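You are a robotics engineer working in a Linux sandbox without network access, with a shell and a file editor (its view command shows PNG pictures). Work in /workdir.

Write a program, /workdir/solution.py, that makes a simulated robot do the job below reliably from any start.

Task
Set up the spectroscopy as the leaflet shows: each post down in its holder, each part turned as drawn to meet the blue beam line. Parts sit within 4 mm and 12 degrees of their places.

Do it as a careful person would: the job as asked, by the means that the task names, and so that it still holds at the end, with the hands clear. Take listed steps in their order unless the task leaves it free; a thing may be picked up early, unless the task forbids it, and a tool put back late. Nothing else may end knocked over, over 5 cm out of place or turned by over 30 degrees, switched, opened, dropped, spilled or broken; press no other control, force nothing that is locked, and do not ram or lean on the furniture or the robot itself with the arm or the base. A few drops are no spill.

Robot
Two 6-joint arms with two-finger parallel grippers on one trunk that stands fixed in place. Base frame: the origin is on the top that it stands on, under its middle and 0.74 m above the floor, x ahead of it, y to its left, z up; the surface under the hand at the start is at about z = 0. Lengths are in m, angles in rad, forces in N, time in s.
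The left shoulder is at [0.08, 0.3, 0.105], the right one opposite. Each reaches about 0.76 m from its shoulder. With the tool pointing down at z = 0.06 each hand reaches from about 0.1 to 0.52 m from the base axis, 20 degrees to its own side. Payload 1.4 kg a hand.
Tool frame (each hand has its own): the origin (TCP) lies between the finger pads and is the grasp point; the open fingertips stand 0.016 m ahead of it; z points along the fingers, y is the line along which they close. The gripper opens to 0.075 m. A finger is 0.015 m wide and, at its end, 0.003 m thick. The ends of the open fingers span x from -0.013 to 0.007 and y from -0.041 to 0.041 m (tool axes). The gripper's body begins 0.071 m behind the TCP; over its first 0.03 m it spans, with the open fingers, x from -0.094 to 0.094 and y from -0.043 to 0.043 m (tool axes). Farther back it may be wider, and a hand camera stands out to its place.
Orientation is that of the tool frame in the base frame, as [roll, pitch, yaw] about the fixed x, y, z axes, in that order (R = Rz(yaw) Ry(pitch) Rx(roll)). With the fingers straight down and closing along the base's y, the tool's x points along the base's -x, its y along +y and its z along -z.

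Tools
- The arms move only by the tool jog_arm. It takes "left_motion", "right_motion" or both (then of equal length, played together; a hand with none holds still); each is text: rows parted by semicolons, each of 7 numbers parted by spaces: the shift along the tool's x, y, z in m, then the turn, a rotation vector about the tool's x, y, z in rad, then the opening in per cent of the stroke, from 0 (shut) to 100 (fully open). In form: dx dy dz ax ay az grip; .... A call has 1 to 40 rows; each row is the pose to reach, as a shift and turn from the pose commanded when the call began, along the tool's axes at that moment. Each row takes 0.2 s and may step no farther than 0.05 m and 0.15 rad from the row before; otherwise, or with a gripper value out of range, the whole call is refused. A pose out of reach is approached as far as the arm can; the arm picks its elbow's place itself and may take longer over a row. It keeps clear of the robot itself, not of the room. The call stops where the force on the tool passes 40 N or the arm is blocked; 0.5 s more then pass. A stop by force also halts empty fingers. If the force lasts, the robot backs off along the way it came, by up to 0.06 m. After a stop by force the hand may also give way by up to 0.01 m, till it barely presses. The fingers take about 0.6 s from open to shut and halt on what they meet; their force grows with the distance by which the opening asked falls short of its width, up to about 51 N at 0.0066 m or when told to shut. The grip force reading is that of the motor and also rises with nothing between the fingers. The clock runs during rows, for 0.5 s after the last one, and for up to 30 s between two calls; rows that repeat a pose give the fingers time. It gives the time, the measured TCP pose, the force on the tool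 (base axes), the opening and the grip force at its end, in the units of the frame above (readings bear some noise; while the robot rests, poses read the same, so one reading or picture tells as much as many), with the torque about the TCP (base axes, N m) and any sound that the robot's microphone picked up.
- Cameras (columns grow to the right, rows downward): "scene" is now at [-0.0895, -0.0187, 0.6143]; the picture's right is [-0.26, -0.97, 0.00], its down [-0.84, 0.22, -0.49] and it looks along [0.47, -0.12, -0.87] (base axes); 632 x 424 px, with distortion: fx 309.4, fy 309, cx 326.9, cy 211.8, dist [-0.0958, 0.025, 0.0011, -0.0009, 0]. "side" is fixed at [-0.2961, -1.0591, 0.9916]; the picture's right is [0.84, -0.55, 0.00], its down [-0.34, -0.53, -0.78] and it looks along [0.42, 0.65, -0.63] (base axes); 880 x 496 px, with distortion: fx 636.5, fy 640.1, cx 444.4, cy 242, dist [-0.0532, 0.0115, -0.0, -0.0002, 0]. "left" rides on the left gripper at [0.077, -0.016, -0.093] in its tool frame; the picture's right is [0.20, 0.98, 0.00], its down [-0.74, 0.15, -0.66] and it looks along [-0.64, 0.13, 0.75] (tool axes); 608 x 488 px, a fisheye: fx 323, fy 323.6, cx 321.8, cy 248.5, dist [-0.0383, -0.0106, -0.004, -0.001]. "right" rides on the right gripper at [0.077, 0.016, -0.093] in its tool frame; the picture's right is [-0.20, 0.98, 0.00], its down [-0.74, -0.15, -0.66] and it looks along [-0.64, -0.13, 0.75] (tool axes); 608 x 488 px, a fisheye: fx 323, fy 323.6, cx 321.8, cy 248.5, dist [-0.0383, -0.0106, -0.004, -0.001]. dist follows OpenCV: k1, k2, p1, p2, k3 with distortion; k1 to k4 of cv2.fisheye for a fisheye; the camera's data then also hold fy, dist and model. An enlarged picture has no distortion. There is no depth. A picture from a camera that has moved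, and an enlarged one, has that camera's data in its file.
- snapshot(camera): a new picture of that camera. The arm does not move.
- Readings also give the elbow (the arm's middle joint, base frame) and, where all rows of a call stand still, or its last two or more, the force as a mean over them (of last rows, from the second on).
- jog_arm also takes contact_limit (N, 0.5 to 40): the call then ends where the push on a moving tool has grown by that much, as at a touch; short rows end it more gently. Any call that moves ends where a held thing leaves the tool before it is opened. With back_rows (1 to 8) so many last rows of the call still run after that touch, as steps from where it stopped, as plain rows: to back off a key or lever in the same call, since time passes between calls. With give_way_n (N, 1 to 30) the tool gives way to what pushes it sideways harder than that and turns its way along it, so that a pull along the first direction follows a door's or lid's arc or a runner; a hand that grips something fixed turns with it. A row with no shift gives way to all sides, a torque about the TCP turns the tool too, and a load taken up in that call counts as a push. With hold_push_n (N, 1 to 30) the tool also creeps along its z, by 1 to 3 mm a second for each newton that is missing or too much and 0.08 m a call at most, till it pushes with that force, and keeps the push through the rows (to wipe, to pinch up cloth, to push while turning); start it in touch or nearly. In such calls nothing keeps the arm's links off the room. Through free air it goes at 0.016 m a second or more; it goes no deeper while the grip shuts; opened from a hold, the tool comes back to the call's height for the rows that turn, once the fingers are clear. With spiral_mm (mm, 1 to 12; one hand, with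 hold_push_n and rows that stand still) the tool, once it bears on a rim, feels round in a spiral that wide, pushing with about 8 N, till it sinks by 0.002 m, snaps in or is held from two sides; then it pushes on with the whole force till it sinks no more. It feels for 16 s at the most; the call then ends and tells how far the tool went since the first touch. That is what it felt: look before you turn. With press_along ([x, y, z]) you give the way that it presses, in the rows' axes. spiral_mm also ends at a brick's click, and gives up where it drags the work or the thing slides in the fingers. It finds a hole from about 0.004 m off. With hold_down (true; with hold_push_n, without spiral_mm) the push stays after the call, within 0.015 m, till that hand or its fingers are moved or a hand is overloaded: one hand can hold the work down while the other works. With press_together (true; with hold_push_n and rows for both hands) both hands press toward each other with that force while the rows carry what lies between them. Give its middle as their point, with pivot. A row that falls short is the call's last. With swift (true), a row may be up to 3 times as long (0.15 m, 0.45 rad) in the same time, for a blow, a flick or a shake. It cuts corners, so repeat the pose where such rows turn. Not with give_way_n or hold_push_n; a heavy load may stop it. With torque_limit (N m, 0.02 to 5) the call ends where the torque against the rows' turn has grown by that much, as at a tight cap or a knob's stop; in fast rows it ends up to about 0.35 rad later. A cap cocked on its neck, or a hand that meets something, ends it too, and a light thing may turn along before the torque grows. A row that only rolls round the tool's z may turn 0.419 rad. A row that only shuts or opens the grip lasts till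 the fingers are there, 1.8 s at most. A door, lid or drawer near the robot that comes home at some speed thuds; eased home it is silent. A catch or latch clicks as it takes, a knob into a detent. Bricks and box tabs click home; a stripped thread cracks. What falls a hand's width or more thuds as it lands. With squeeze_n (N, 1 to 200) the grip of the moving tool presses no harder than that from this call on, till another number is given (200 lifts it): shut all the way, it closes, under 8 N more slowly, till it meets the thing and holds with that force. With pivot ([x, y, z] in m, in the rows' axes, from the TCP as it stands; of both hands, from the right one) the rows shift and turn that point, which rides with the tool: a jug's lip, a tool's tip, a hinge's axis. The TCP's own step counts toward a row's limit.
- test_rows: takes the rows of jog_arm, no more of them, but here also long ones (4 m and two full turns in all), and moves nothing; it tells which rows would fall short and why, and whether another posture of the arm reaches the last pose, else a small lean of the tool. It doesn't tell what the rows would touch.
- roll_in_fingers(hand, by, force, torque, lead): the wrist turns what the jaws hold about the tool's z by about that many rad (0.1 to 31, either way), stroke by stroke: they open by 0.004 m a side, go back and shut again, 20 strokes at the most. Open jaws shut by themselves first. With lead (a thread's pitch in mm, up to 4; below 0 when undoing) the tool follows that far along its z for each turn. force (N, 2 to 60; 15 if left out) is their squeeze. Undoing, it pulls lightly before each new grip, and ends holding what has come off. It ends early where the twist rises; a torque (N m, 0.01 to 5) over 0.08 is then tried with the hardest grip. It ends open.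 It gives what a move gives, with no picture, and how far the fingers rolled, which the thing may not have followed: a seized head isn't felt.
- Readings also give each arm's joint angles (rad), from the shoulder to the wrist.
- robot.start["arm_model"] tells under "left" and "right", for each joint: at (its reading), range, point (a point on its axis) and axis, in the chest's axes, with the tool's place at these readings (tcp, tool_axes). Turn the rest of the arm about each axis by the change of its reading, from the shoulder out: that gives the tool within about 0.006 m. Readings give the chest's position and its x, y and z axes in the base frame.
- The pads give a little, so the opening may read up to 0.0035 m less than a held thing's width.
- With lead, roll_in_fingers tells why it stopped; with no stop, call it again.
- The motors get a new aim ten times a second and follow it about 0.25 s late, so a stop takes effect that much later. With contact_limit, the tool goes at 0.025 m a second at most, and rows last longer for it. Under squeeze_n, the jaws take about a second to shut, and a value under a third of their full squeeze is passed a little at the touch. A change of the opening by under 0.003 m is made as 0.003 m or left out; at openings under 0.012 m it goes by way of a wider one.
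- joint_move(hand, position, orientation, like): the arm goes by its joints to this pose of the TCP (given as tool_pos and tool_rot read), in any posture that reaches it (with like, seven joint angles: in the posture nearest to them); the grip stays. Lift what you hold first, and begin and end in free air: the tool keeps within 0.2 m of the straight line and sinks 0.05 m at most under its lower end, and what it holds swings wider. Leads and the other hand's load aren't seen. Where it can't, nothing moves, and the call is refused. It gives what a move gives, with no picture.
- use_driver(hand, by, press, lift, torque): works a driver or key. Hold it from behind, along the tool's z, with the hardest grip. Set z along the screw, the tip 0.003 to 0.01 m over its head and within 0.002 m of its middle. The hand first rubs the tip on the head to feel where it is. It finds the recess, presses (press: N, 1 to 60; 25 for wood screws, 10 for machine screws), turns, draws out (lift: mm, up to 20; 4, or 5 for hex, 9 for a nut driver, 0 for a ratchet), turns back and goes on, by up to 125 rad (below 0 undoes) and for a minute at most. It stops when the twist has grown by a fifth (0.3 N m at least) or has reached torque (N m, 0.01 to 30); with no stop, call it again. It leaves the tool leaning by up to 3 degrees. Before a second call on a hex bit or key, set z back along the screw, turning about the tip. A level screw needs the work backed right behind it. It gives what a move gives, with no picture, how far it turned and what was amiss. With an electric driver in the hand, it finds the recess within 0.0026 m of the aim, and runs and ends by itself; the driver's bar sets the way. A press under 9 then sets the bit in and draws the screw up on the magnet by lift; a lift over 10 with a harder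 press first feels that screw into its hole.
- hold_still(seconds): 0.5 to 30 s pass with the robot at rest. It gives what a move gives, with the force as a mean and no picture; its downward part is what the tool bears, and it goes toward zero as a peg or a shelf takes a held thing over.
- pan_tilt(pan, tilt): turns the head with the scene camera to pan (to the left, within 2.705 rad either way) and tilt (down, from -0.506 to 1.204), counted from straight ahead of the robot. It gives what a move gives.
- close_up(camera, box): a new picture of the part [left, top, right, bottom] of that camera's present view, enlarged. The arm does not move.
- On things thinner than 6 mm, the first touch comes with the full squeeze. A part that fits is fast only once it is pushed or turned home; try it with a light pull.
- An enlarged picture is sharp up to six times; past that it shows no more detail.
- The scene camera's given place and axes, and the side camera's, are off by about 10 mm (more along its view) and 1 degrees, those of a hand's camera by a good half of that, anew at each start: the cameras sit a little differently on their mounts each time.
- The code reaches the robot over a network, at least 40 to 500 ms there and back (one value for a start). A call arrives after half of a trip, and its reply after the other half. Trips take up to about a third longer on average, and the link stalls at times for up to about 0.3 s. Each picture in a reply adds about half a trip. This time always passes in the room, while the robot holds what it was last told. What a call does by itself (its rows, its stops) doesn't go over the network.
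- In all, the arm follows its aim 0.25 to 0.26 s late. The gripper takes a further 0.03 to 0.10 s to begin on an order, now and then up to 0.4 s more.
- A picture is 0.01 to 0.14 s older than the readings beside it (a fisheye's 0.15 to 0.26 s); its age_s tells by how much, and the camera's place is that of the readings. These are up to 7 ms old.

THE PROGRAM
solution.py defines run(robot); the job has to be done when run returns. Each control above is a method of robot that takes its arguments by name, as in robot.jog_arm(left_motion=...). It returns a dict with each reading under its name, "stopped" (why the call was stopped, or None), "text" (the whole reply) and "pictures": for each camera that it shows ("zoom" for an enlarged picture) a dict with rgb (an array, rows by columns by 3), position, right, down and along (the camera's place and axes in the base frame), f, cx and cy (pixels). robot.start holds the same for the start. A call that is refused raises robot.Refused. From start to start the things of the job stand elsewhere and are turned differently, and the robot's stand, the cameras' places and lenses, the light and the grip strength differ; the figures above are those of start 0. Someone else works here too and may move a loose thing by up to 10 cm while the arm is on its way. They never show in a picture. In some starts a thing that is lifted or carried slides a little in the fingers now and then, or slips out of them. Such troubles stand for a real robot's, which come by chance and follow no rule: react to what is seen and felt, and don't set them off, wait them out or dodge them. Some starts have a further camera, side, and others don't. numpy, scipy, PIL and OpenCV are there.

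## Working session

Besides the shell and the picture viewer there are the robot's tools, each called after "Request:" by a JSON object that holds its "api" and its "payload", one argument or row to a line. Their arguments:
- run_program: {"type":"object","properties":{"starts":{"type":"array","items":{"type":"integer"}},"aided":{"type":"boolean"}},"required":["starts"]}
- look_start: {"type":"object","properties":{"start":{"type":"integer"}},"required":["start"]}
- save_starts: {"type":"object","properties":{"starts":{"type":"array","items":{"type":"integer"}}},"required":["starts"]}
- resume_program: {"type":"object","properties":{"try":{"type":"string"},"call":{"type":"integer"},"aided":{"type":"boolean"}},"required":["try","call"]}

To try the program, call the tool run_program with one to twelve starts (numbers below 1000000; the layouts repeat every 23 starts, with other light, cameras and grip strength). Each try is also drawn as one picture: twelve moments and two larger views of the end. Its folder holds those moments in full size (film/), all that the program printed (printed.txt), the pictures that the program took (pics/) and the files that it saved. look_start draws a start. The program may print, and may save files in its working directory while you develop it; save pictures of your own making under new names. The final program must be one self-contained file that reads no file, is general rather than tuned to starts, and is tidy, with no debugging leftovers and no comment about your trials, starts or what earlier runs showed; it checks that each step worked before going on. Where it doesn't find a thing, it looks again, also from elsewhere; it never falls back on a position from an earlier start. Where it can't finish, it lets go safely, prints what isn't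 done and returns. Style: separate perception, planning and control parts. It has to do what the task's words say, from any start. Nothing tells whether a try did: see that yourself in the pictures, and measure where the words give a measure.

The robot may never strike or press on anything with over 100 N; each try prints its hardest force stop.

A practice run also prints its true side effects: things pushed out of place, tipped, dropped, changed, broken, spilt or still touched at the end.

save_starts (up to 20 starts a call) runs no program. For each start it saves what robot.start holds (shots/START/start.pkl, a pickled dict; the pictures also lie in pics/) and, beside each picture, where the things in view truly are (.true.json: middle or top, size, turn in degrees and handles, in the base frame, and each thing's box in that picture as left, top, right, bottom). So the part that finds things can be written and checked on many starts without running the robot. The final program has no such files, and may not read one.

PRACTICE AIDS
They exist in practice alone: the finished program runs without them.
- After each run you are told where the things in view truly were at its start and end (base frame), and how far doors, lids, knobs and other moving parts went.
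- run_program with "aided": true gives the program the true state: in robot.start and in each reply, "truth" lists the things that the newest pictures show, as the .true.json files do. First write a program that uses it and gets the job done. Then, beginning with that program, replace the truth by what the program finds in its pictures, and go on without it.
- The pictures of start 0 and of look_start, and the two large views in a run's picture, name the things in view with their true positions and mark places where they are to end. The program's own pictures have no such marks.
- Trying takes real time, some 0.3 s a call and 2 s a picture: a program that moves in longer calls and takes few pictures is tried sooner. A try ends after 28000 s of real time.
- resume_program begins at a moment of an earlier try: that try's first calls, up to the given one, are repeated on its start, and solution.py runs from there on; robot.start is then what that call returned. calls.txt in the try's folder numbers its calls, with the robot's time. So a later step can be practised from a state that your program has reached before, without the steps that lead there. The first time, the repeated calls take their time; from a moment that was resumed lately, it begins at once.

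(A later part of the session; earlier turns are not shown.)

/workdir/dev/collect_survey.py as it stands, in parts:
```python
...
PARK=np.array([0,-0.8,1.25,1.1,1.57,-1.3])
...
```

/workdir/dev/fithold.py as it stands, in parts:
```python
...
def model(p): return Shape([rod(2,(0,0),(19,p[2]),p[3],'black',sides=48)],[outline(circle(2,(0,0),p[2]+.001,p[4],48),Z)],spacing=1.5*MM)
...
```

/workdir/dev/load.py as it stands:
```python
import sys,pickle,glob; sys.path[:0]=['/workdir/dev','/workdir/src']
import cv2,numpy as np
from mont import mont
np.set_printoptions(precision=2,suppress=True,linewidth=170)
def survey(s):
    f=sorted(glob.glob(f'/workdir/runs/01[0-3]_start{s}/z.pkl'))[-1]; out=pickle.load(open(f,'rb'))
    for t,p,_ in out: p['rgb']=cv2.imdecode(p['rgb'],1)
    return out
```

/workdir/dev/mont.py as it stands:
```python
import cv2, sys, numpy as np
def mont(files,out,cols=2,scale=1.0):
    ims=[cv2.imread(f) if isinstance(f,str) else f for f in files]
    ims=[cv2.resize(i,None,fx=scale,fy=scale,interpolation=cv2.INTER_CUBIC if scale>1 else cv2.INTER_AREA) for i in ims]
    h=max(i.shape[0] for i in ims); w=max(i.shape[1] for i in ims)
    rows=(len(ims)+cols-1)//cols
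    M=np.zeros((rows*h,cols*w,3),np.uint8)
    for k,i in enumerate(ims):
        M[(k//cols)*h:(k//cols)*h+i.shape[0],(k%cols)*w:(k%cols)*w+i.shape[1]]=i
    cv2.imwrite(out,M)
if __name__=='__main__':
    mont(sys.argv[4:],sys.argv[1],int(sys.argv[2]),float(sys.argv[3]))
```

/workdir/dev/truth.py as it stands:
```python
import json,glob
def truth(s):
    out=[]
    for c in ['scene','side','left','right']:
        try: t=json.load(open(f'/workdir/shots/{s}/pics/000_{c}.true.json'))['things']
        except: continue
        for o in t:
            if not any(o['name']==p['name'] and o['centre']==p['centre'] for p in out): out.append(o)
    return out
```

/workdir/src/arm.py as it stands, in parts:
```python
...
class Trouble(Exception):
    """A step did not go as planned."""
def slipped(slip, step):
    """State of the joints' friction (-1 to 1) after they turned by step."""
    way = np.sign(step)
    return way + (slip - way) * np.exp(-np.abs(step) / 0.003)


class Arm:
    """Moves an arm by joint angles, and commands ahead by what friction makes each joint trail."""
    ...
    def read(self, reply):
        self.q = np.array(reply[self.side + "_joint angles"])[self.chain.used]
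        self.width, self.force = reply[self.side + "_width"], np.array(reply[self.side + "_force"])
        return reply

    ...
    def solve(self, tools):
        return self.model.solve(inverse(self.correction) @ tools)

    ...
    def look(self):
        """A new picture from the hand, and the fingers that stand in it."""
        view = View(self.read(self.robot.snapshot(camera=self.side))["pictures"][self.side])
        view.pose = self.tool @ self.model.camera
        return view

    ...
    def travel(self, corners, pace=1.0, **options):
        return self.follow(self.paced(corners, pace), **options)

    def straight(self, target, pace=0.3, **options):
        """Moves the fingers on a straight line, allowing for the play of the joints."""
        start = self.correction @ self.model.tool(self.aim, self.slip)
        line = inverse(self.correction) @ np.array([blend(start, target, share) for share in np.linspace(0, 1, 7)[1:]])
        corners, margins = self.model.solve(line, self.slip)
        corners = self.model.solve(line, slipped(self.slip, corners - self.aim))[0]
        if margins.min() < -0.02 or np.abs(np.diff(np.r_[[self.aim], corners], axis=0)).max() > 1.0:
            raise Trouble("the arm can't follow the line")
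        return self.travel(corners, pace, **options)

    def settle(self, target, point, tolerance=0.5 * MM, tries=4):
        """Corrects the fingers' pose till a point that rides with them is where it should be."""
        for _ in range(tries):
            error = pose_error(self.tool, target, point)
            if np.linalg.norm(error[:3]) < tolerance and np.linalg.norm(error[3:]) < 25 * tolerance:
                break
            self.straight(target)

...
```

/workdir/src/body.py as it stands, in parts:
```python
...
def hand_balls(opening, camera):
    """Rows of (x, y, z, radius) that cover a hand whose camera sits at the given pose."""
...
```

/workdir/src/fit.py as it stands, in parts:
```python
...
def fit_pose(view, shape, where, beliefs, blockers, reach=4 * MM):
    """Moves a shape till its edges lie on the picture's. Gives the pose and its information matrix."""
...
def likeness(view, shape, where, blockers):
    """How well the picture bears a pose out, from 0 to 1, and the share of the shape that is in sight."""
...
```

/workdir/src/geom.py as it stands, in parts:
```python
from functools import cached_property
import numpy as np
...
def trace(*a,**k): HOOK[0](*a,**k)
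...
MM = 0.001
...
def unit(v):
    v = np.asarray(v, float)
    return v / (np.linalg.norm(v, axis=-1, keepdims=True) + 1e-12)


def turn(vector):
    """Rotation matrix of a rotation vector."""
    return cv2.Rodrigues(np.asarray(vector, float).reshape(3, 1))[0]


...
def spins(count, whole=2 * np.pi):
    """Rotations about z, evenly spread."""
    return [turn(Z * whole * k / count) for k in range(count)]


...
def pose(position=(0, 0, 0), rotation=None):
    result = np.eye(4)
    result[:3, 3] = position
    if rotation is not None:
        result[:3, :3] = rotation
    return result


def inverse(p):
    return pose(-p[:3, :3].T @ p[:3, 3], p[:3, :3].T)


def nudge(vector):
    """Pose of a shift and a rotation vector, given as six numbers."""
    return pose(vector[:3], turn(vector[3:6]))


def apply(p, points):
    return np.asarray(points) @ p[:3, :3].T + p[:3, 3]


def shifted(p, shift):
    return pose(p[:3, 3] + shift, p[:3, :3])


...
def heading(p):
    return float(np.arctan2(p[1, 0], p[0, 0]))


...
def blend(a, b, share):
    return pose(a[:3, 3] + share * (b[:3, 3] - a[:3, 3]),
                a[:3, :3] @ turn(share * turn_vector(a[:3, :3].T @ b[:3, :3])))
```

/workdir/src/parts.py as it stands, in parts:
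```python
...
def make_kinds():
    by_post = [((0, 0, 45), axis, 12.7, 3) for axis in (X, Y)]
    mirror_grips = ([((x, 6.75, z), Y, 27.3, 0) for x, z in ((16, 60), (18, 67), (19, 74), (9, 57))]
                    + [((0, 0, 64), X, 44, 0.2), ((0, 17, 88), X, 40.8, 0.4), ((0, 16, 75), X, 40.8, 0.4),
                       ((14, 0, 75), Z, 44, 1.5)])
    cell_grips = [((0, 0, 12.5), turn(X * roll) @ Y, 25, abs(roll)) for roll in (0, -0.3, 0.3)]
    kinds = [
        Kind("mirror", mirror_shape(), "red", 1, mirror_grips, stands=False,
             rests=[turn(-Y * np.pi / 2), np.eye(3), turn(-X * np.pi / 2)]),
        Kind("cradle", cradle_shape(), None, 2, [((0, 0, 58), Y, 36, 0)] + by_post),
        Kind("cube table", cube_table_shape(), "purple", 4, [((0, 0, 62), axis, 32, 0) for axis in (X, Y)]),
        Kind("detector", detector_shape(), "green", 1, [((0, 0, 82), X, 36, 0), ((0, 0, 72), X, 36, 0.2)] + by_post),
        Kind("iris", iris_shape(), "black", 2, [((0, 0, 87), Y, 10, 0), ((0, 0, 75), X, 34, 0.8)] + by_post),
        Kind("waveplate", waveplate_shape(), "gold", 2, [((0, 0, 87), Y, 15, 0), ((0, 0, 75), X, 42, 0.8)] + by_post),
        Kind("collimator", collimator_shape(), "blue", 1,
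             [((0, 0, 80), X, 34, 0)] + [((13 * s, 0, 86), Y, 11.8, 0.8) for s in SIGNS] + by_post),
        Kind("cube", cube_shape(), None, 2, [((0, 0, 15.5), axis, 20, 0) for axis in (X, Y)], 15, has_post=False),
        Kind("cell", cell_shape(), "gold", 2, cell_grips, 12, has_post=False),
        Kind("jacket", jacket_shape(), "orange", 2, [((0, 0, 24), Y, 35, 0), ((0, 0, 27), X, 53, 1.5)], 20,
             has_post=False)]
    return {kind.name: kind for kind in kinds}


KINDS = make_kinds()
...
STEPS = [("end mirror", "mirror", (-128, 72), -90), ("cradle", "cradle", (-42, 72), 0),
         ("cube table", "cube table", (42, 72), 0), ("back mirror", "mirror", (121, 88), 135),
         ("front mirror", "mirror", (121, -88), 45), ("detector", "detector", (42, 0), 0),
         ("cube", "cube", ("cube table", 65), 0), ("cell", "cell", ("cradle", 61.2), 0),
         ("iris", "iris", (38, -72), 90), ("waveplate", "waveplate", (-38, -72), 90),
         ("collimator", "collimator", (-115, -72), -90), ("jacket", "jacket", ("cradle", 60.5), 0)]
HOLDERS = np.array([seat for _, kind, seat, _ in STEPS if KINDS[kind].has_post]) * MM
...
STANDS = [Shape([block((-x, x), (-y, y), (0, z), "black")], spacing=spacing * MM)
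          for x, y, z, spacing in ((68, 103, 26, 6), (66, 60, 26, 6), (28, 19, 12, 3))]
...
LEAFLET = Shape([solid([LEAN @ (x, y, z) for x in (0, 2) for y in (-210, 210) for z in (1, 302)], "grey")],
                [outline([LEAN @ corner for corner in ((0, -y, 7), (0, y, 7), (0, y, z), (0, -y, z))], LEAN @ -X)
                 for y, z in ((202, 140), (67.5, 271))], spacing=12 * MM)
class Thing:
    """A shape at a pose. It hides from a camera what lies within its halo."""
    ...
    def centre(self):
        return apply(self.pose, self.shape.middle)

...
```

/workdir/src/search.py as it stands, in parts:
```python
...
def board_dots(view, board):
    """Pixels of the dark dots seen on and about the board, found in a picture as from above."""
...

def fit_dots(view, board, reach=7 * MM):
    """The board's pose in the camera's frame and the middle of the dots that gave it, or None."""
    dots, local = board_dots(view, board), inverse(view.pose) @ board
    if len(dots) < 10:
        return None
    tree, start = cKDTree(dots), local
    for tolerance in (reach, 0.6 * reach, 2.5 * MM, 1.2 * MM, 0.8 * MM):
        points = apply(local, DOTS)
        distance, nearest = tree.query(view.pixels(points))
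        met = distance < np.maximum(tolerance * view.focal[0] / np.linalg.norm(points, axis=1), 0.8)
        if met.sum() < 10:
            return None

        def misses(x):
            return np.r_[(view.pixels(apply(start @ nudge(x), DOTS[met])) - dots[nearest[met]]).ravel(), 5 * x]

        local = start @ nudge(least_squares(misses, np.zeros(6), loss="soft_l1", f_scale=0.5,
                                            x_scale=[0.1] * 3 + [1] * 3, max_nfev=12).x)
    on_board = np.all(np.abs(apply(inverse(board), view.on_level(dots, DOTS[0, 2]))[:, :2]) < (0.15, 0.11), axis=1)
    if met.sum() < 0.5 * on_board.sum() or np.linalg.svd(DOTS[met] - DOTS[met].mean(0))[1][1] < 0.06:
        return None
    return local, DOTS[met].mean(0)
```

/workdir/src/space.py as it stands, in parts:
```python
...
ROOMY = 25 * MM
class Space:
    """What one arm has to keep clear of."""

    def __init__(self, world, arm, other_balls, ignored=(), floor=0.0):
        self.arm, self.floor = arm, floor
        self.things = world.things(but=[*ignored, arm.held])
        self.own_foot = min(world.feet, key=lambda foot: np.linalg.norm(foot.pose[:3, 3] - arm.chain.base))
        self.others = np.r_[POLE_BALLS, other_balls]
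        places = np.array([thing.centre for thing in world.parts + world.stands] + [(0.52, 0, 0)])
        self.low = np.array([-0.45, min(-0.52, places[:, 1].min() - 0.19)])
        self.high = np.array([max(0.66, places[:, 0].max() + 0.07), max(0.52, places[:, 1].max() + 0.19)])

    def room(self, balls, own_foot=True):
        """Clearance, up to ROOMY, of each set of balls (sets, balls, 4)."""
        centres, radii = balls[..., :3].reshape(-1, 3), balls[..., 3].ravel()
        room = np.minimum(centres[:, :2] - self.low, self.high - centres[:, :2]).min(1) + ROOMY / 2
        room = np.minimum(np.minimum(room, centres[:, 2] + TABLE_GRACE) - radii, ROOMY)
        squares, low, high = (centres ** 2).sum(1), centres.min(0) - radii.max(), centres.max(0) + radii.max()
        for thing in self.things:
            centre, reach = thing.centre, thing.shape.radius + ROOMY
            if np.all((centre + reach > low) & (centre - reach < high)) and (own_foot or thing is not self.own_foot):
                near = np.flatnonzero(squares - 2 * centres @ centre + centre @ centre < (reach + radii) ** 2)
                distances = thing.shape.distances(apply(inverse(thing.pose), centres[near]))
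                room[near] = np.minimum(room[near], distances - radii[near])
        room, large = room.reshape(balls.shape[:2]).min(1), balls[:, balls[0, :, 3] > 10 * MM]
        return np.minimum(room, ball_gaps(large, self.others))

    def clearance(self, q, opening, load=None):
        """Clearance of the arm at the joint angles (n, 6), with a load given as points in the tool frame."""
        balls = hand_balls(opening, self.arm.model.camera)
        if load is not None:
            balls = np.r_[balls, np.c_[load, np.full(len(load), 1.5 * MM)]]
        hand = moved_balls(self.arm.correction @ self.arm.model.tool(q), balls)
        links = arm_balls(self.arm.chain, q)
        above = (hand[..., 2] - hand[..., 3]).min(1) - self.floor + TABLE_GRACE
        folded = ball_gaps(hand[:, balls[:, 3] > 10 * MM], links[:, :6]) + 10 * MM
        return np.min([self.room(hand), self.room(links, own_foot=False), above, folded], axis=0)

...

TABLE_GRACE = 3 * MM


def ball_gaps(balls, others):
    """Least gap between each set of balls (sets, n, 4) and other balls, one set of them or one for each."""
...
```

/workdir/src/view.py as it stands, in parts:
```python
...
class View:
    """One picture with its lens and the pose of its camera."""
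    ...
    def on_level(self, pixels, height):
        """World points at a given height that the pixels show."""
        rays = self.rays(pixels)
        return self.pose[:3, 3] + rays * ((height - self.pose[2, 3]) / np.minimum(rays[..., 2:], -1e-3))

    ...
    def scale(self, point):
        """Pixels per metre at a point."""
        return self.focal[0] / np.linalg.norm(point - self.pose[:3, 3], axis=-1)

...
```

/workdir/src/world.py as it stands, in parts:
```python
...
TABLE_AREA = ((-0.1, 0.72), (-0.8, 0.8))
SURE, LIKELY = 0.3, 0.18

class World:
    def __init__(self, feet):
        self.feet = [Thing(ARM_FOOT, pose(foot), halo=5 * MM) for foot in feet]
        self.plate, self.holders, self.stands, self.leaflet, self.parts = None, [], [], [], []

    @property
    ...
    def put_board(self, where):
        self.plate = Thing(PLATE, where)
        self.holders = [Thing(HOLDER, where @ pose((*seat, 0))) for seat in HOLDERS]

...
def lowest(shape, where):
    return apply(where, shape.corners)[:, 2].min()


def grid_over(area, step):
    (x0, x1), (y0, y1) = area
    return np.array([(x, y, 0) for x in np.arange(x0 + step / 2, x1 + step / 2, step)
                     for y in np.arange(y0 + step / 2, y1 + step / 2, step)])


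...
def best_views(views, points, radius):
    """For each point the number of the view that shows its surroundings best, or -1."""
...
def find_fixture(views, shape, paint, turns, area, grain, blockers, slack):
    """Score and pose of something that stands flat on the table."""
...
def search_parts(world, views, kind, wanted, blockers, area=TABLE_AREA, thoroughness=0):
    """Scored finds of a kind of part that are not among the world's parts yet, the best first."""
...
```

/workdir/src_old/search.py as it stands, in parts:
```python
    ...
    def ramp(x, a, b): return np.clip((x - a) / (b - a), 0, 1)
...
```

```bash
cd /workdir; python3 - <<'E'
s=open('src/space.py').read()
s=s.replace('''    def __init__(self, world, arm, other_balls, ignored=(), floor=0.0):
        self.arm, self.floor = arm, floor
''','''    def __init__(self, world, arm, other_balls, ignored=(), carriers=(), floor=None):
        self.arm, self.carriers, self.floor = arm, carriers, floor
''')
s=s.replace("room = np.minimum(np.minimum(room, centres[:, 2] + TABLE_GRACE) - radii, ROOMY)","room = np.minimum(np.minimum(room - radii, 2.5 * (centres[:, 2] - radii)), ROOMY)")
s=s.replace('''                distances = thing.shape.distances(apply(inverse(thing.pose), centres[near]))
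                room[near] = np.minimum(room[near], distances - radii[near])
''','''                gaps = thing.shape.distances(apply(inverse(thing.pose), centres[near])) - radii[near]
                room[near] = np.minimum(room[near], gaps * (4 if thing in self.carriers else 1))
''')
s=s.replace('''        """Clearance, up to ROOMY, of each set of balls (sets, balls, 4)."""''','''        """Clearance, up to ROOMY, of each set of balls (sets, balls, 4). Gaps to what bears a part count more."""''')
s=s.replace("above = (hand[..., 2] - hand[..., 3]).min(1) - self.floor + TABLE_GRACE","above = (hand[..., 2] - hand[..., 3]).min(1) - (self.floor or -1)")
s=s.replace("TABLE_GRACE = 3 * MM\n\n\n","")
open('src/space.py','w').write(s)
s=open('src/arm.py').read()
i=s.index("    def straight("); j=s.index("    def settle(")
s=s[:i]+'''    def along(self, tools, pace=0.3, **options):
        """Moves the fingers through poses, allowing for the play of the joints."""
        tools = inverse(self.correction) @ np.array(tools)
        corners, margins = self.model.solve(tools, self.slip)
        corners = self.model.solve(tools, slipped(self.slip, corners - self.aim))[0]
        if margins.min() < -0.01 or np.abs(np.diff(np.r_[[self.aim], corners], axis=0)).max() > 1.0:
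            raise Trouble("the arm can't follow the line")
        return self.travel(corners, pace, **options)

    def straight(self, target, pace=0.3, **options):
        start = self.correction @ self.model.tool(self.aim, self.slip)
        return self.along([blend(start, target, share) for share in np.linspace(0, 1, 6)[1:]], pace, **options)

'''+s[j:]
open('src/arm.py','w').write(s)
s=open('src/search.py').read()
i=s.index("def fit_dots(")
s=s[:i]+'''def fit_dots(view, board, reach=7 * MM, least=12, spreads=(0.03, 0.1)):
    """The board's pose in the camera's frame and the middle of the dots that gave it, or None."""
    dots, start = board_dots(view, board), inverse(view.pose) @ board
    if len(dots) < least:
        return None
    tree, local = cKDTree(dots), start
    for tolerance in (reach, 0.6 * reach, 2.5 * MM, 1.2 * MM, 0.7 * MM):
        points = apply(local, DOTS)
        distance, nearest = tree.query(view.pixels(points))
        met = distance < np.maximum(tolerance * view.focal[0] / np.linalg.norm(points, axis=1), 0.8)
        if met.sum() < least:
            return None
        middle = DOTS[met].mean(0)

        def moved(x):
            return start @ pose(middle) @ nudge(x) @ pose(-middle)

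        def misses(x):
            pixels = view.pixels(apply(moved(x), DOTS[met]))
            return np.r_[(pixels - dots[nearest[met]]).ravel(), 0.3 * x / np.repeat(spreads, 3)]

        local = moved(least_squares(misses, np.zeros(6), loss="soft_l1", f_scale=0.5, x_scale=[0.1] * 3 + [1] * 3,
                                    max_nfev=12).x)
    on_board = np.all(np.abs(apply(inverse(board), view.on_level(dots, DOTS[0, 2]))[:, :2]) < (0.15, 0.11), axis=1)
    return (local, middle) if met.sum() > 0.45 * on_board.sum() else None
'''
open('src/search.py','w').write(s)
s=open('src/world.py').read()
s+='''

def loosened(information, shift, twist):
    return np.linalg.inv(np.linalg.inv(information + np.eye(6)) + np.diag(np.repeat([shift, twist], 3) ** 2))


def refit(view, part, blockers, shift=3 * MM):
    """Fits a part anew in another picture, whose camera may be off by shift.

    Gives the score, the share in sight and the part as it is seen now."""
    expected = (part.pose, loosened(part.information, shift, 0.006))
    again = Thing(part.shape, part.pose, part.kind)
    again.pose, again.information = fit_pose(view, part.shape, part.pose, [expected], blockers, 2 * shift + MM)
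    return *likeness(view, part.shape, again.pose, blockers), again


def missing_kinds(world):
    """How many of each kind of part are not known, coloured kinds first, as they are easiest to tell."""
    kinds = sorted(KINDS.values(), key=lambda kind: kind.paint in (None, "black"))
    counts = [sum(name == kind.name for _, name, _, _ in STEPS) - sum(part.kind is kind for part in world.parts)
              for kind in kinds]
    return [(kind, count) for kind, count in zip(kinds, counts) if count > 0]


def find_missing(world, standpoints, thoroughness, area=TABLE_AREA):
    """Adds the missing parts that one standpoint shows beyond doubt, or that two of them agree on.

    A standpoint is a list of views from one place, with what blocks their sight."""
    for views, blockers in standpoints:
        for kind, count in missing_kinds(world):
            for score, part in search_parts(world, views, kind, count, blockers, area, thoroughness)[:count + 2]:
                seconds = []
                for other_views, other_blockers in standpoints if score > 0.15 else []:
                    number = best_views(other_views, part.centre[None], part.shape.radius)[0]
                    if other_views is not views and number >= 0 and other_views[number].scale(part.centre) > 550:
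                        seconds.append(refit(other_views[number], part, world.things() + other_blockers))
                second, _, again = max((s for s in seconds if s[1] > 0.3), key=lambda s: s[0], default=(0, 0, part))
                trace('cand', kind.name, thoroughness, score, second, part)
                if count and (score > SURE or (second > 0.22 and score + second > 0.6)):
                    world.parts.append(again if second > 0.22 else part)
                    count -= 1
'''
s=s.replace("SURE, LIKELY = 0.3, 0.18","SURE = 0.48")
open('src/world.py','w').write(s)
E
cat > src/plan.py <<'E'
from space import *
#--
# ======================================================================
# Planning, part 2: grasps, and the transfers that take a part to its place
# ======================================================================

BACK = 38 * MM
GAP = 16 * MM
TRANSFER_COST = 3.0


class Grasp:
    """A pose of the tool in a part's frame."""

    def __init__(self, tool, width, cost):
        self.tool, self.width, self.cost = tool, width, cost
        self.opening = min(width + GAP, STROKE)


@lru_cache(maxsize=None)
def grasps_of(kind):
    """Every way, in steps of 15 degrees, to bring the fingers to one of a kind's grips."""
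    grasps, camera = [], pose((0.077, 0, -0.094))
    for point, axis, width, cost in kind.grips:
        balls = np.concatenate([hand_balls(width + 3 * MM, camera)] + [
            hand_balls(width + GAP / 2, camera) - (0, 0, back, 0) for back in (6 * MM, 14 * MM, 25 * MM, BACK)])
        first = unit(np.cross(axis, X if abs(axis[0]) < 0.9 else Y))
        for closing in (axis, -axis):
            for angle in np.arange(24) * np.pi / 12:
                along = turn(axis * angle) @ first
                axes = np.c_[np.cross(closing, along), closing, along]
                tool = pose(point - axes @ PAD, axes)
                gaps = kind.shape.distances(apply(tool, balls[:, :3])) - 1.2 * balls[:, 3]
                if gaps.min() > 1.0 * MM and (along[2] < 0.3 or not kind.has_post):
                    grasps.append(Grasp(tool, width, cost))
    return grasps


class Place:
    """A pose in which a part may be left: in a holder (by number), on a carrier, or loose."""

    def __init__(self, where, cost=0.0, holder=None, carriers=(), final=False):
        self.pose, self.cost, self.holder, self.carriers, self.final = where, cost, holder, carriers, final
        self.lift = 41 * MM if holder is not None else 30 * MM
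        self.q = self.seated = self.lifted = None


class Transfer:
    def __init__(self, arm, grasp, source, target, cost, swing=None):
        self.arm, self.grasp, self.source, self.target, self.cost, self.swing = arm, grasp, source, target, cost, swing


def holder_of(world, part):
    """Number of the holder that a part's post is in, or None."""
    local = inverse(world.board) @ part.pose
    distances = np.linalg.norm(HOLDERS - local[:2, 3], axis=1)
    inside = part.kind.has_post and distances.min() < 5 * MM and local[2, 2] > 0.98 and local[2, 3] < HOLDER_TOP - 5 * MM
    return int(distances.argmin()) if inside else None


def in_holder(world, number, yaw):
    return world.board @ pose((*HOLDERS[number], HOLDER_FLOOR), turn(Z * yaw))


class Planner:
    """Finds the cheapest chain of transfers that brings one part to one of its goals."""

    def __init__(self, world, arms, space_of, part, shunned):
        self.world, self.arms, self.space_of, self.part = world, arms, space_of, part
        self.holder = next((arm for arm in arms if arm.held is part), None)
        self.grasps = grasps_of(part.kind) + ([Grasp(inverse(self.holder.hold), self.holder.grasp.width, 0.0)]
                                              if self.holder else [])
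        self.own_costs = np.array([[grasp.cost + shunned.get((arm, grasp), 0) for grasp in self.grasps] for arm in arms])

    def rate(self, place):
        """Fills in what each grasp costs each arm at a place: to hold the part there, and to lift it too."""
        tools = place.pose @ np.array([grasp.tool for grasp in self.grasps])
        openings = np.array([grasp.opening for grasp in self.grasps])
        lean = np.arccos(np.clip(-tools[:, 2, 2], -1, 1))
        place.q, place.seated, place.lifted = np.zeros((2, len(tools), 6)), *np.full((2, 2, len(tools)), np.inf)
        for side, arm in enumerate(self.arms):
            space = self.space_of(arm, [self.part], place.carriers)
            q, margins = arm.model.solve(np.array([tools, tools @ pose(-Z * BACK), pose(Z * place.lift) @ tools]))
            margins = np.where(np.abs(q - q[0]).max(2) < 0.8, margins, -1)
            room, place.q[side] = np.full((3, len(tools)), -1.0), q[0]
            for opening in np.unique(openings):
                numbers = np.flatnonzero((openings == opening) & (margins[:2].min(0) > 0.03) & (lean < 1.5))
                for k in range(3):
                    if len(numbers):
                        room[k, numbers] = space.clearance(q[k, numbers], opening)
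                        numbers = numbers[room[k, numbers] > 3 * MM]
            for costs, count in ((place.seated, 2), (place.lifted, 3)):
                gap, margin = room[:count].min(0), margins[:count].min(0)
                cost = (lean / 0.9) ** 2 + 5 * ramp(gap, 15 * MM, 3 * MM) ** 2 + 1.5 * ramp(margin, 0.15, 0.03)
                costs[side] = np.where((gap > 3 * MM) & (margin > 0.03), cost + self.own_costs[side] / 2, np.inf)

    def is_free(self, where, margin, carriers=()):
        points = apply(where, self.part.shape.hull_points)
        return all(thing.shape.distances(apply(inverse(thing.pose), points)).min() > margin
                   for thing in self.world.things(but=[self.part, self.world.plate, *carriers])
                   if np.linalg.norm(thing.centre - points[0]) < thing.shape.radius + 0.15)

    def holder_places(self, number, yaws, cost):
        poses = [in_holder(self.world, number, yaw) for yaw in yaws]
        return [Place(where, cost, number) for where in poses if self.is_free(where, 3 * MM, [self.world.holders[number]])]

    def table_places(self):
        """Places on free spots of the table, among the things that are known to stand on it."""
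        shape, kind, things = self.part.shape, self.part.kind, self.world.things(but=[self.part])
        hull = ConvexHull(np.array([thing.centre[:2] for thing in things + [self.part]] + self.world.trodden)).equations
        spots = grid_over(((0.15, 0.55), (-0.6, 0.6)), 0.02)
        spots = spots[(spots[:, :2] @ hull[:, :2].T + hull[:, 2]).max(1) < 0]
        room = np.min([thing.shape.distances(apply(inverse(thing.pose), spots + Z * z)) for thing in things
                       for z in (0.02, 0.07)], axis=0)
        room = np.minimum(room - (0.02 if kind.has_post and kind.stands else shape.radius), 0.05)
        rest, chosen = kind.usual_rests[0], []
        for wish in (self.part.centre, (0.3, 0, 0), (0.35, 0.2, 0), (0.35, -0.2, 0)):
            spot = spots[np.argmax(room - 0.15 * np.linalg.norm(spots - wish, axis=1))]
            if all(np.linalg.norm(spot - other) > 0.06 for other in chosen):
                chosen.append(spot)
        poses = [pose(spot - spin @ rest @ shape.middle * (1, 1, 0) - Z * lowest(shape, pose(rotation=rest)), spin @ rest)
                 for spot in chosen for spin in spins(8)]
        return [Place(where, 9.0 if kind.has_post and kind.stands else 1.5) for where in poses
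                if self.is_free(where, 12 * MM)]

    def transfers(self, source, places):
        """The best transfer from a place to each of the others."""
        found = []
        for target in places:
            costs = source.lifted + target.lifted + 0.15 * np.abs(source.q - target.q).max(2)
            found.append((target, costs, None))
        ring = [place for place in places if source.holder is not None and place.holder == source.holder]
        for sign in SIGNS if source.seated is not source.lifted else ():
            swings = [(sign * (heading(place.pose) - heading(source.pose)) + 0.01) % (2 * np.pi) - 0.01 for place in ring]
            last, last_swing, worst = source, 0.0, source.seated
            for swing, target in sorted(zip(swings, ring), key=lambda pair: pair[0]):
                if swing - last_swing > 0.6:
                    break
                worst = np.where(np.abs(target.q - last.q).max(2) < 1.0, np.maximum(worst, target.seated), np.inf)
                found.append((target, source.seated + worst + 0.2 * swing - 1.0, sign * swing))
                last, last_swing = target, swing
        for target, costs, swing in found:
            side, number = np.unravel_index(np.argmin(costs), costs.shape)
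            if target is not source and np.isfinite(costs[side, number]):
                yield Transfer(self.arms[side], self.grasps[number], source, target,
                               TRANSFER_COST + costs[side, number] + target.cost, swing)

    def cheapest(self, start, places):
        for place in places:
            if place.q is None:
                self.rate(place)
        chains, done = {start: (0.0, [])}, set()
        while len(done) < len(chains):
            place = min((p for p in chains if p not in done), key=lambda p: chains[p][0])
            cost, chain = chains[place]
            if place.final:
                return cost, chain
            done.add(place)
            for transfer in self.transfers(place, places):
                if cost + transfer.cost < chains.get(transfer.target, (np.inf,))[0]:
                    chains[transfer.target] = (cost + transfer.cost, chain + [transfer])
        return np.inf, []

    def start(self, carriers):
        start = Place(self.part.pose, holder=None if self.holder else holder_of(self.world, self.part), carriers=carriers)
        self.rate(start)
        if self.holder:
            start.seated = start.lifted = np.full_like(start.lifted, np.inf)
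            start.lifted[self.arms.index(self.holder), -1] = 0
        return start

    def plan(self, goals, carriers=(), effort=2):
        """Cost and transfers to one of the goals, by way of other places only where that pays."""
        start, own = self.start(carriers), goals[0].holder
        places = list(goals)
        result = self.cheapest(start, places)
        if own is not None and (result[0] > TRANSFER_COST + 5 or start.holder == own):
            yaws = heading(inverse(self.world.board) @ goals[0].pose) + np.arange(12) * np.pi / 6
            places += self.holder_places(own, [yaw for k, yaw in enumerate(yaws) if k % (12 // self.part.kind.fold)], 0.0)
            result = self.cheapest(start, places)
        if result[0] > 2 * TRANSFER_COST + 7 and effort > 1:
            taken = [own] + [holder_of(self.world, part) for part in self.world.parts]
            for number in range(len(HOLDERS)) if self.part.kind.has_post else ():
                if number not in taken:
                    places += self.holder_places(number, np.arange(6) * np.pi / 3, 1.0)
            result = self.cheapest(start, places + self.table_places())
        return result
E
python3 - <<'E'
s=open('/workdir/src/geom.py').read().replace("import cached_property","import cached_property, lru_cache"); open('/workdir/src/geom.py','w').write(s)
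s=open('/workdir/src/world.py').read()
s=s.replace("self.plate, self.holders, self.stands, self.leaflet, self.parts = None, [], [], [], []","self.plate, self.holders, self.stands, self.leaflet, self.parts = None, [], [], [], []\n        self.trodden = []")
open('/workdir/src/world.py','w').write(s)
E
cat > dev/t6.py <<'E'
"""offline planner test on the true layouts"""
from load import *
from plan import *
from truth import truth
import time
class R: pass
def layout(s,rng):
    st=pickle.load(open(f'/workdir/shots/{s}/start.pkl','rb')); r=R(); r.start=st; arms=[Arm(r,h) for h in('left','right')]
    W=World([a.chain.base for a in arms]); T=truth(s)
    return arms,W,T
if __name__=='__main__':
    for k in KINDS.values():
        t=time.time(); G=grasps_of(k); print(k.name,len(G),'%.1f'%(time.time()-t),[ (round(w*1e3),sum(np.allclose(apply(g.tool,PAD),p) and g.width==w for g in G)) for p,a,w,c in k.grips])
    for s in range(23): print(s,len(truth(s)),end='; ')
E
export OMP_NUM_THREADS=1 OPENBLAS_NUM_THREADS=1; cd dev; python3 t6.py 2>&1 | tail -14
```

```text
mirror 50 0.4 [(27, 0), (27, 0), (27, 0), (27, 0), (44, 30), (41, 13), (41, 7), (44, 0)]
cradle 34 0.1 [(36, 30), (13, 4), (13, 4)]
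cube table 60 0.1 [(32, 60), (32, 60)]
detector 68 0.1 [(36, 30), (36, 30), (13, 8), (13, 8)]
iris 102 0.1 [(10, 30), (34, 30), (13, 42), (13, 42)]
waveplate 78 0.1 [(15, 30), (42, 30), (13, 18), (13, 18)]
collimator 88 0.1 [(34, 30), (12, 16), (12, 16), (13, 26), (13, 26)]
cube 96 0.0 [(20, 96), (20, 96)]
cell 96 0.1 [(25, 96), (25, 96), (25, 96)]
jacket 96 0.0 [(35, 48), (53, 48)]
0 16; 1 16; 2 16; 3 16; 4 16; 5 16; 6 16; 7 16; 8 16; 9 16; 10 16; 11 16; 12 16; 13 16; 14 16; 15 16; 16 16; 17 16; 18 16; 19 16; 20 16; 21 16; 22 16; 
```

```bash
cd /workdir
python3 - <<'E'
s=open('src/parts.py').read()
i=s.index("    mirror_grips = "); j=s.index("    cell_grips")
s=s[:i]+'''    mirror_grips = [((17, -4.95, 92), Y, 50.7, 0.5), ((18.3, -4.95, 93.3), Y, 50.7, 1.0), ((15, 8.75, 65), Y, 31.3, 0.8),
                    ((0, 0, 64), X, 44, 0.2), ((0, 17, 88), X, 40.8, 0), ((0, 16, 75), X, 40.8, 0.2),
                    ((15, 0, 75), Z, 44, 1.5)]
'''+s[j:]
open('src/parts.py','w').write(s)
s=open('src/plan.py').read()
s=s.replace("and (along[2] < 0.3 or not kind.has_post)","and (along[2] < 0.3 or not kind.has_post or not kind.stands)")
open('src/plan.py','w').write(s)
E
cat > src/goals.py <<'E'
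from plan import *
#--
def goals_of(world, step, placed):
    """The places that meet a step of the leaflet, given the parts that earlier steps placed."""
    _, name, seat, degrees = step
    kind = KINDS[name]
    if kind.has_post:
        number = int(np.argmin(np.linalg.norm(HOLDERS - np.array(seat) * MM, axis=1)))
        return [Place(in_holder(world, number, np.radians(degrees)) @ twin, holder=number, final=True)
                for twin in kind.symmetries]
    carrier = placed[seat[0]]
    period = 2 * np.pi / carrier.kind.fold
    drawn = heading(world.board) + np.radians(degrees) - heading(carrier.pose)
    where = carrier.pose @ pose(Z * seat[1] * MM, turn(Z * period * round(drawn / period)))
    carriers = [carrier] + ([placed["cell"]] if name == "jacket" else [])
    return [Place(where @ twin, carriers=carriers, final=True) for twin in kind.symmetries]
E
cat > dev/t6.py <<'E'
"""offline planner test on the true layouts"""
from load import *
from goals import *
from truth import truth
import time,os
class R: pass
def layout(s,rng):
    st=pickle.load(open(f'/workdir/shots/{s}/start.pkl','rb')); r=R(); r.start=st; arms=[Arm(r,h) for h in('left','right')]
    for a in arms: a.q=a.aim=PARK.copy()
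    W=World([a.chain.base for a in arms]); T=truth(s); v=View(st['pictures']['scene'])
    for o in T:
        c=np.array(o['centre']); Rz=turn(Z*np.radians(o['yaw'])); n=o['name']
        if 'board' in n: W.put_board(pose(c*(1,1,0),Rz))
        elif 'stand' in n or 'rest' in n: W.stands.append(Thing(STANDS[2 if 'rest' in n else 0 if o['size'][1]>.15 else 1],pose(c*(1,1,0),Rz)))
        else:
            k=KINDS['cube table' if 'table' in n else n.split()[-1]]
            if k.name=='mirror' and o['tilt']>20: Rz=turn(Z*rng.uniform(0,7))@k.usual_rests[0]
            W.parts.append(Thing(k.shape,pose(c-Rz@k.shape.middle,Rz),k))
    y={13:-.2,9:-.43,17:-.33,18:.28,12:.0}.get(s)
    if y is None: y=find_fixture([v],LEAFLET,None,[turn(Z*a) for a in np.arange(-.3,.31,.05)],((0.47,0.7),(-0.55,0.55)),9*MM,[],0.02)[1][1,3]
    W.leaflet=[Thing(LEAFLET,pose((0.47 if s==19 else .515,y,0)))]
    W.trodden=[p.centre[:2] for p in W.parts]
    return arms,W
def describe(t):
    T=t.target; return '%s%s w%d lean %d/%d %s'%(t.arm.side[0].upper(),'~' if t.swing is not None else '',t.grasp.width*1e3,*(np.degrees(np.arccos(-(p.pose@t.grasp.tool)[2,2])) for p in(t.source,T)),'goal' if T.final else 'H%d'%T.holder if T.holder is not None else 'table')
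if __name__=='__main__':
    rng=np.random.default_rng(int(os.environ.get('SEED',0)))
    for s in [int(a) for a in sys.argv[1:]] or range(23):
        arms,W=layout(s,rng); placed={}; t0=time.time(); n=0; out=[]
        def space_of(arm,ignored=(),carriers=()): return Space(W,arm,[a for a in arms if a is not arm][0].balls(),ignored,carriers)
        for step in STEPS:
            best=(np.inf,[],None)
            for effort in (1,2):
                for p in W.parts:
                    if p.kind.name==step[1] and p not in placed.values():
                        c,ch=Planner(W,arms,space_of,p,{}).plan(goals_of(W,step,placed),effort=effort)
                        if c<best[0] or best[2] is None: best=(c,ch,p)
                if best[0]<13: break
            c,ch,p=best; n+=len(ch)
            if c>11 or (len(sys.argv)>1): out.append('   %s %.1f: %s'%(step[0],c,', '.join(map(describe,ch))))
            p.pose=ch[-1].target.pose if ch else goals_of(W,step,placed)[0].pose; placed[step[0]]=p
        print(s,'transfers',n,'%.0fs'%(time.time()-t0)); print('\n'.join(out),flush=True)
E
export OMP_NUM_THREADS=1 OPENBLAS_NUM_THREADS=1; cd dev; python3 -c "
from t6 import *
k=KINDS['mirror'];G=grasps_of(k)
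for p,a,w,c in k.grips: print(p*1e3,[(int(round(np.degrees(np.arctan2(-g.tool[0,2]-g.tool[1,2],-g.tool[2,2])))),int(g.tool[:3,1]@a)) for g in G if np.allclose(apply(g.tool,PAD),p)])"; python3 t6.py 0 4 2>&1 | tail -34
```

```text
[17.   -4.95 92.  ] [(45, 1), (75, 1), (90, 1), (-45, 1), (0, -1), (15, -1), (45, -1), (135, -1)]
[18.3  -4.95 93.3 ] [(30, 1), (45, 1), (60, 1), (75, 1), (90, 1), (105, 1), (-60, 1), (-45, 1), (-30, 1), (0, -1), (15, -1), (30, -1), (45, -1), (60, -1), (120, -1), (135, -1), (150, -1), (-15, -1)]
[15.    8.75 65.  ] [(30, 1), (45, 1), (60, 1), (75, 1), (90, 1), (105, 1), (120, 1), (135, 1), (150, 1), (165, 1), (180, 1), (-165, 1), (75, -1), (90, -1), (105, -1), (120, -1), (135, -1), (150, -1), (165, -1), (180, -1), (-165, -1), (-150, -1), (-135, -1)]
[ 0.  0. 64.] [(-180, 1), (165, 1), (150, 1), (135, 1), (120, 1), (105, 1), (90, 1), (75, 1), (60, 1), (45, 1), (30, 1), (15, 1), (0, 1), (-15, 1), (-30, 1), (-45, 1), (-60, 1), (-75, 1), (-90, 1), (-105, 1), (-120, 1), (-135, 1), (-150, 1), (-165, 1), (-180, -1), (165, -1), (150, -1), (135, -1), (120, -1), (105, -1), (90, -1), (75, -1), (60, -1), (45, -1), (30, -1), (15, -1), (0, -1), (-15, -1), (-30, -1), (-45, -1), (-60, -1), (-75, -1), (-90, -1), (-105, -1), (-120, -1), (-135, -1), (-150, -1), (-165, -1)]
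[ 0. 17. 88.] [(165, 1), (105, 1), (90, 1), (75, 1), (60, 1), (45, 1), (30, 1), (15, 1), (135, -1), (120, -1), (105, -1), (90, -1), (75, -1), (15, -1), (0, -1), (-15, -1)]
[ 0. 16. 75.] [(-180, 1), (90, 1), (75, 1), (60, 1), (45, 1), (135, -1), (120, -1), (105, -1), (90, -1), (0, -1)]
[15.  0. 75.] []
0 transfers 14 18s
   end mirror 5.5: R w50 lean 45/45 goal
   cradle inf: 
   cube table 3.2: R w32 lean 15/15 goal
   back mirror 11.0: L w50 lean 0/0 table, L w50 lean 30/60 goal
   front mirror 12.0: R w31 lean 15/75 H4, R~ w50 lean 15/15 H4, R~ w44 lean 15/15 goal
   detector inf: 
   cube 5.4: R w20 lean 15/15 goal
   cell 4.3: R w25 lean 0/0 goal
   iris 17.6: R w12 lean 60/60 goal
   waveplate 4.5: R w15 lean 30/30 goal
   collimator 8.0: L w34 lean 30/30 H8, R~ w34 lean 15/15 goal
   jacket 3.4: R w35 lean 15/15 goal
Traceback (most recent call last):
  File "/workdir/dev/t6.py", line 29, in <module>
    arms,W=layout(s,rng); placed={}; t0=time.time(); n=0; out=[]
           ~~~~~~^^^^^^^
  File "/workdir/dev/t6.py", line 16, in layout
    k=KINDS['cube table' if 'table' in n else n.split()[-1]]
      ~~~~~^^^^^^^^^^^^^^^^^^^^^^^^^^^^^^^^^^^^^^^^^^^^^^^^^
KeyError: 'leaflet'
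```

```bash
cd /workdir/dev; export OMP_NUM_THREADS=1 OPENBLAS_NUM_THREADS=1; python3 - <<'E'
s=open('t6.py').read()
s=s.replace("        else:\n            k=","        elif 'leaflet' not in n:\n            k=")
open('t6.py','w').write(s)
E
cat > t7.py <<'E'
from t6 import *
s=int(sys.argv[1]); arms,W=layout(s,np.random.default_rng(0))
for name in sys.argv[2:]:
  p=[p for p in W.parts if p.kind.name==name][0]; print(name,p.centre,np.degrees(heading(p.pose)))
  for a in arms:
    sp=Space(W,a,[b for b in arms if b is not a][0].balls(),[p])
    for g in grasps_of(p.kind):
        T=p.pose@g.tool; q,m=a.model.solve(np.array([T,T@pose(-Z*BACK),shifted(T,Z*.03)]))
        if m.min()>-0.25 and T[2,2]<-0.1: print(a.side,int(g.width*1e3),T[:3,2],m,q[0],sp.clearance(q,g.opening)*1e3)
print(arms[0].chain.limits,arms[1].chain.limits)
E
python3 t7.py 0 cradle detector; python3 -c "
from t6 import *
for s in range(23):
    T=truth(s); n=[o['name'] for o in T]; print(s,[k for k in KINDS if not any(k in x for x in n)],sum('mirror' in x for x in n),[ (o['name'],o['centre']) for o in T if 'leafl' in o['name']][:1],end='; ')"
```

```text
cradle [0.57 0.14 0.04] -91.0
left 36 [-0.02 -0.87 -0.5 ] [ 0.26 -0.02  0.15] [-0.01  1.16  0.76  1.28  0.52  1.51] [6.6  6.84 6.6 ]
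left 36 [-0.01 -0.71 -0.71] [ 0.2  -0.08  0.04] [0.02 1.11 0.7  1.33 0.79 1.58] [6.86 6.46 6.86]
right 36 [ 0.02  0.97 -0.26] [0.31 0.48 0.23] [ 0.51  1.15  0.8   0.11  0.58 -0.42] [-46.36 -21.77 -16.43]
detector [ 0.58 -0.43  0.05] -3.0000000000000004
[[-2.58  3.02]
 [-1.54  2.06]
 [ 0.03  3.05]
 [-1.54  1.54]
 [ 0.03  3.11]
 [-2.06  2.06]] [[-2.58  3.02]
 [-1.54  2.06]
 [ 0.03  3.05]
 [-1.54  1.54]
 [ 0.03  3.11]
 [-2.06  2.06]]
0 [] 3 []; 1 [] 3 []; 2 [] 3 []; 3 [] 3 []; 4 [] 3 [('spectroscopy leaflet', [0.62, 0.262, 0.133])]; 5 [] 3 []; 6 [] 3 []; 7 [] 3 [('spectroscopy leaflet', [0.616, 0.303, 0.133])]; 8 [] 3 []; 9 [] 3 []; 10 [] 3 []; 11 [] 3 []; 12 [] 3 []; 13 [] 3 [('spectroscopy leaflet', [0.611, -0.201, 0.133])]; 14 [] 3 []; 15 [] 3 []; 16 [] 3 []; 17 [] 3 [('spectroscopy leaflet', [0.611, -0.328, 0.133])]; 18 [] 3 [('spectroscopy leaflet', [0.619, 0.288, 0.133])]; 19 [] 3 []; 20 [] 3 []; 21 [] 3 []; 22 [] 3 []; 
```

```bash
cd /workdir; python3 - <<'E'
s=open('src/parts.py').read()
s=s.replace("by_post = [((0, 0, 45), axis, 12.7, 3) for axis in (X, Y)]","by_post = [((0, 0, 43), axis, 12.7, 3) for axis in unit([X, Y, X + Y, X - Y])]")
s=s.replace("for roll in (0, -0.3, 0.3)]","for roll in (0, -0.3, 0.3, -0.6, 0.6)]\n    cradle_grips = [((0, 0, 58), turn(X * roll) @ Y, 36, 6 * abs(roll)) for roll in (0, -0.25, 0.25)]")
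s=s.replace("[((0, 0, 58), Y, 36, 0)] + by_post","cradle_grips + by_post")
s=s.replace("[((0, 0, 82), X, 36, 0), ((0, 0, 72), X, 36, 0.2)] + by_post","\n             [((0, 0, 82), X, 36, 0), ((0, 0, 72), X, 36, 0.2), ((0, 2.7, 81), Y, 27, 1.5)] + by_post").replace('"green", 1, \n','"green", 1,\n')
s=s.replace(",\n                    ((15, 0, 75), Z, 44, 1.5)]","]")
open('src/parts.py','w').write(s)
E
cd dev; export OMP_NUM_THREADS=1 OPENBLAS_NUM_THREADS=1; (python3 t6.py > /tmp/p0.txt 2>&1 &) ; python3 t7.py 0 iris | cut -c1-150 | awk 'NR%3==0' | head -40; sleep 420; cat /tmp/p0.txt
```

```text
left 10 [-0.03 -0.87 -0.5 ] [0.87 1.03 0.79] [ 1.41  0.69  1.36  0.05  1.4  -0.1 ] [-8.53  2.88 -4.13]
left 12 [-0.03 -0.87 -0.5 ] [0.96 1.13 0.9 ] [ 1.41  0.75  1.45 -0.09  1.4  -0.1 ] [-15.86  -3.05 -13.57]
right 10 [ 0.  0. -1.] [ 0.08 -0.05 -0.02] [-0.68 -0.72  2.41  1.45  1.57  0.93] [-9.27  2.78  0.5 ]
right 10 [ 0.02  0.71 -0.71] [ 0.03 -0.1  -0.11] [-1.17  0.01  2.36  1.51  1.27  0.31] [ 3.82 12.95  3.82]
right 10 [-0.01 -0.26 -0.97] [ 0.04 -0.11 -0.06] [-0.19 -0.81  2.41  1.5   1.83  1.41] [-9.29  2.78 -0.57]
right 10 [-0.03 -0.97 -0.26] [ 0.04 -0.08 -0.09] [ 1.09  0.47  2.46  1.49  2.   -0.12] [-25.6  -26.87 -17.29]
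right 10 [-0.02 -0.5  -0.87] [ 0.03 -0.1  -0.1 ] [ 0.91 -0.39  2.46  1.51  1.87 -0.56] [-9.95  0.04 -3.74]
right 34 [-0.87  0.03 -0.5 ] [-0.05 -0.18 -0.16] [-0.1   0.45  2.15  1.59  1.63 -0.03] [-6.2  11.2   1.57]
right 34 [-0.26  0.01 -0.97] [0.15 0.01 0.02] [-0.13 -0.32  2.34  1.38  1.6  -0.1 ] [-17.1   -0.19  -7.6 ]
right 34 [ 0.5  -0.02 -0.87] [ 0.2  -0.08  0.14] [-0.57 -1.2   2.55  1.34  1.31 -0.48] [-27.6  -16.18 -21.82]
right 12 [ 0.  0. -1.] [0.25 0.1  0.13] [-0.68 -0.72  2.58  1.28  1.57  0.93] [-22.09 -10.62 -13.5 ]
right 12 [ 0.02  0.71 -0.71] [0.24 0.09 0.09] [-1.17  0.13  2.45  1.3   1.27  0.31] [-5.25 11.97  2.47]
right 12 [-0.02 -0.5  -0.87] [ 0.02 -0.18 -0.06] [ 0.38 -0.7   2.59  1.48  2.05  2.04] [-23.81 -10.32 -14.04]
right 12 [ 0.01  0.26 -0.97] [ 0.12 -0.03  0.01] [-0.3  -0.79  2.58  1.42  1.32 -1.84] [-22.64 -10.75 -10.83]
right 12 [-0.02 -0.71 -0.71] [0.27 0.11 0.11] [ 1.02  0.02  2.57  1.27  1.93 -0.38] [-16.03  -0.68 -13.17]
right 12 [ 0.63  0.59 -0.5 ] [0.31 0.15 0.14] [-1.91  0.27  2.64  1.22  1.16  0.25] [-20.96 -14.56 -26.07]
right 12 [-0.63 -0.59 -0.5 ] [ 0.14 -0.    0.02] [ 0.45  0.48  2.29  1.4   1.83 -0.15] [-28.35 -27.33 -17.48]
right 12 [-0.66  0.71 -0.26] [ 0.   -0.13 -0.09] [-0.64  0.78  2.13  1.53  1.4   0.05] [-118.12  -93.57  -43.12]
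 [-1.54  2.06]
 [ 0.03  3.11]
 [ 0.03  3.05]
 [-2.06  2.06]]
0 transfers 15 15s
   back mirror 11.0: L w50 lean 0/0 table, L w50 lean 30/60 goal
   front mirror 12.0: R w31 lean 15/75 H4, R~ w50 lean 15/15 H4, R~ w44 lean 15/15 goal
   iris inf: 
1 transfers 13 7s
   waveplate inf: 
2 transfers 17 9s
   back mirror 12.8: L w31 lean 30/60 H3, L~ w44 lean 15/15 goal
   front mirror 15.7: R w31 lean 30/30 table, R w50 lean 30/60 H4, R~ w44 lean 15/15 goal
   cell inf: 
3 transfers 16 5s

4 transfers 14 7s
   cell inf: 
5 transfers 15 7s
   front mirror 13.3: L w50 lean 0/0 table, L w50 lean 45/45 H4, L~ w44 lean 0/0 goal
   cell inf: 
6 transfers 17 11s
   cube table 11.3: L w32 lean 45/45 H2, R~ w32 lean 15/15 goal
   back mirror 13.6: R w31 lean 15/15 table, R w50 lean 45/45 H3, R~ w40 lean 15/15 goal
   front mirror 15.3: R w31 lean 0/0 table, R w50 lean 45/45 H7, R w40 lean 15/15 goal
   cube inf: 
7 transfers 16 14s
   cradle inf: 
   back mirror 12.9: R w50 lean 0/0 table, L w50 lean 45/45 H3, L~ w40 lean 15/15 goal
   front mirror 15.5: R w31 lean 45/45 table, R w50 lean 30/60 goal
8 transfers 17 8s
   back mirror 11.7: L w31 lean 15/75 H3, L~ w44 lean 15/15 goal
   front mirror 13.7: R w31 lean 15/15 table, R w50 lean 45/45 H4, L~ w40 lean 15/15 goal
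9 transfers 12 12s
   front mirror inf: 
   cube inf: 
   cell inf: 
10 transfers 15 7s
   front mirror 15.2: R w31 lean 15/15 table, R w50 lean 30/60 H4, L~ w44 lean 15/15 goal
11 transfers 17 13s
   back mirror 14.3: R w50 lean 0/0 table, R w50 lean 45/45 H3, R~ w40 lean 45/45 goal
   front mirror 15.7: R w31 lean 30/30 table, R w50 lean 30/60 H4, R~ w44 lean 15/15 goal
12 transfers 17 13s
   back mirror 13.4: R w31 lean 0/0 table, R w50 lean 45/45 H3, R~ w44 lean 15/15 goal
   front mirror 14.2: R w31 lean 15/15 table, L w50 lean 45/45 H4, R~ w44 lean 0/0 goal
13 transfers 17 10s
   back mirror 12.8: L w50 lean 0/0 table, R w50 lean 45/45 H3, R~ w40 lean 15/15 goal
   front mirror 24.6: R w31 lean 45/45 table, L w50 lean 30/60 H4, R~ w44 lean 0/0 goal
14 transfers 14 12s
   back mirror 16.5: R w50 lean 30/30 table, R w50 lean 30/60 H3, R~ w44 lean 15/15 goal
   front mirror inf: 
15 transfers 16 24s
   back mirror 17.7: R w31 lean 15/15 table, L w31 lean 30/60 H7, L w40 lean 30/30 goal
   front mirror 17.5: R w31 lean 15/15 table, R w31 lean 30/60 goal
   cell inf: 
16 transfers 13 7s
   front mirror inf: 
   cell 11.8: L w25 lean 30/30 goal
17 transfers 17 12s
   back mirror 11.5: R w50 lean 0/0 table, R w50 lean 45/45 goal
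   front mirror 13.4: R w31 lean 0/0 table, R w50 lean 45/45 H4, R~ w40 lean 15/15 goal
18 transfers 16 7s
   back mirror 12.4: R w50 lean 30/60 H3, L~ w50 lean 30/30 H3, L~ w44 lean 15/15 goal
   front mirror 12.8: R w50 lean 0/0 table, R w50 lean 45/45 H4, L~ w44 lean 0/0 goal
   jacket inf: 
19 transfers 16 13s
   back mirror 14.0: L w31 lean 15/75 H8, R w40 lean 15/15 goal
   front mirror 17.3: R w31 lean 15/15 table, R w31 lean 45/45 H6, R w40 lean 15/15 goal
   jacket inf: 
20 transfers 19 9s
   cube table 11.2: L w32 lean 60/60 H2, R~ w32 lean 15/15 goal
21 transfers 14 11s
   front mirror 12.3: R w31 lean 15/75 H7, R w40 lean 0/0 goal
22 transfers 16 13s
   back mirror 12.1: R w50 lean 0/0 table, L w50 lean 45/45 goal
   front mirror 15.2: R w31 lean 30/30 table, R w50 lean 45/45 H4, R~ w44 lean 15/15 goal
```

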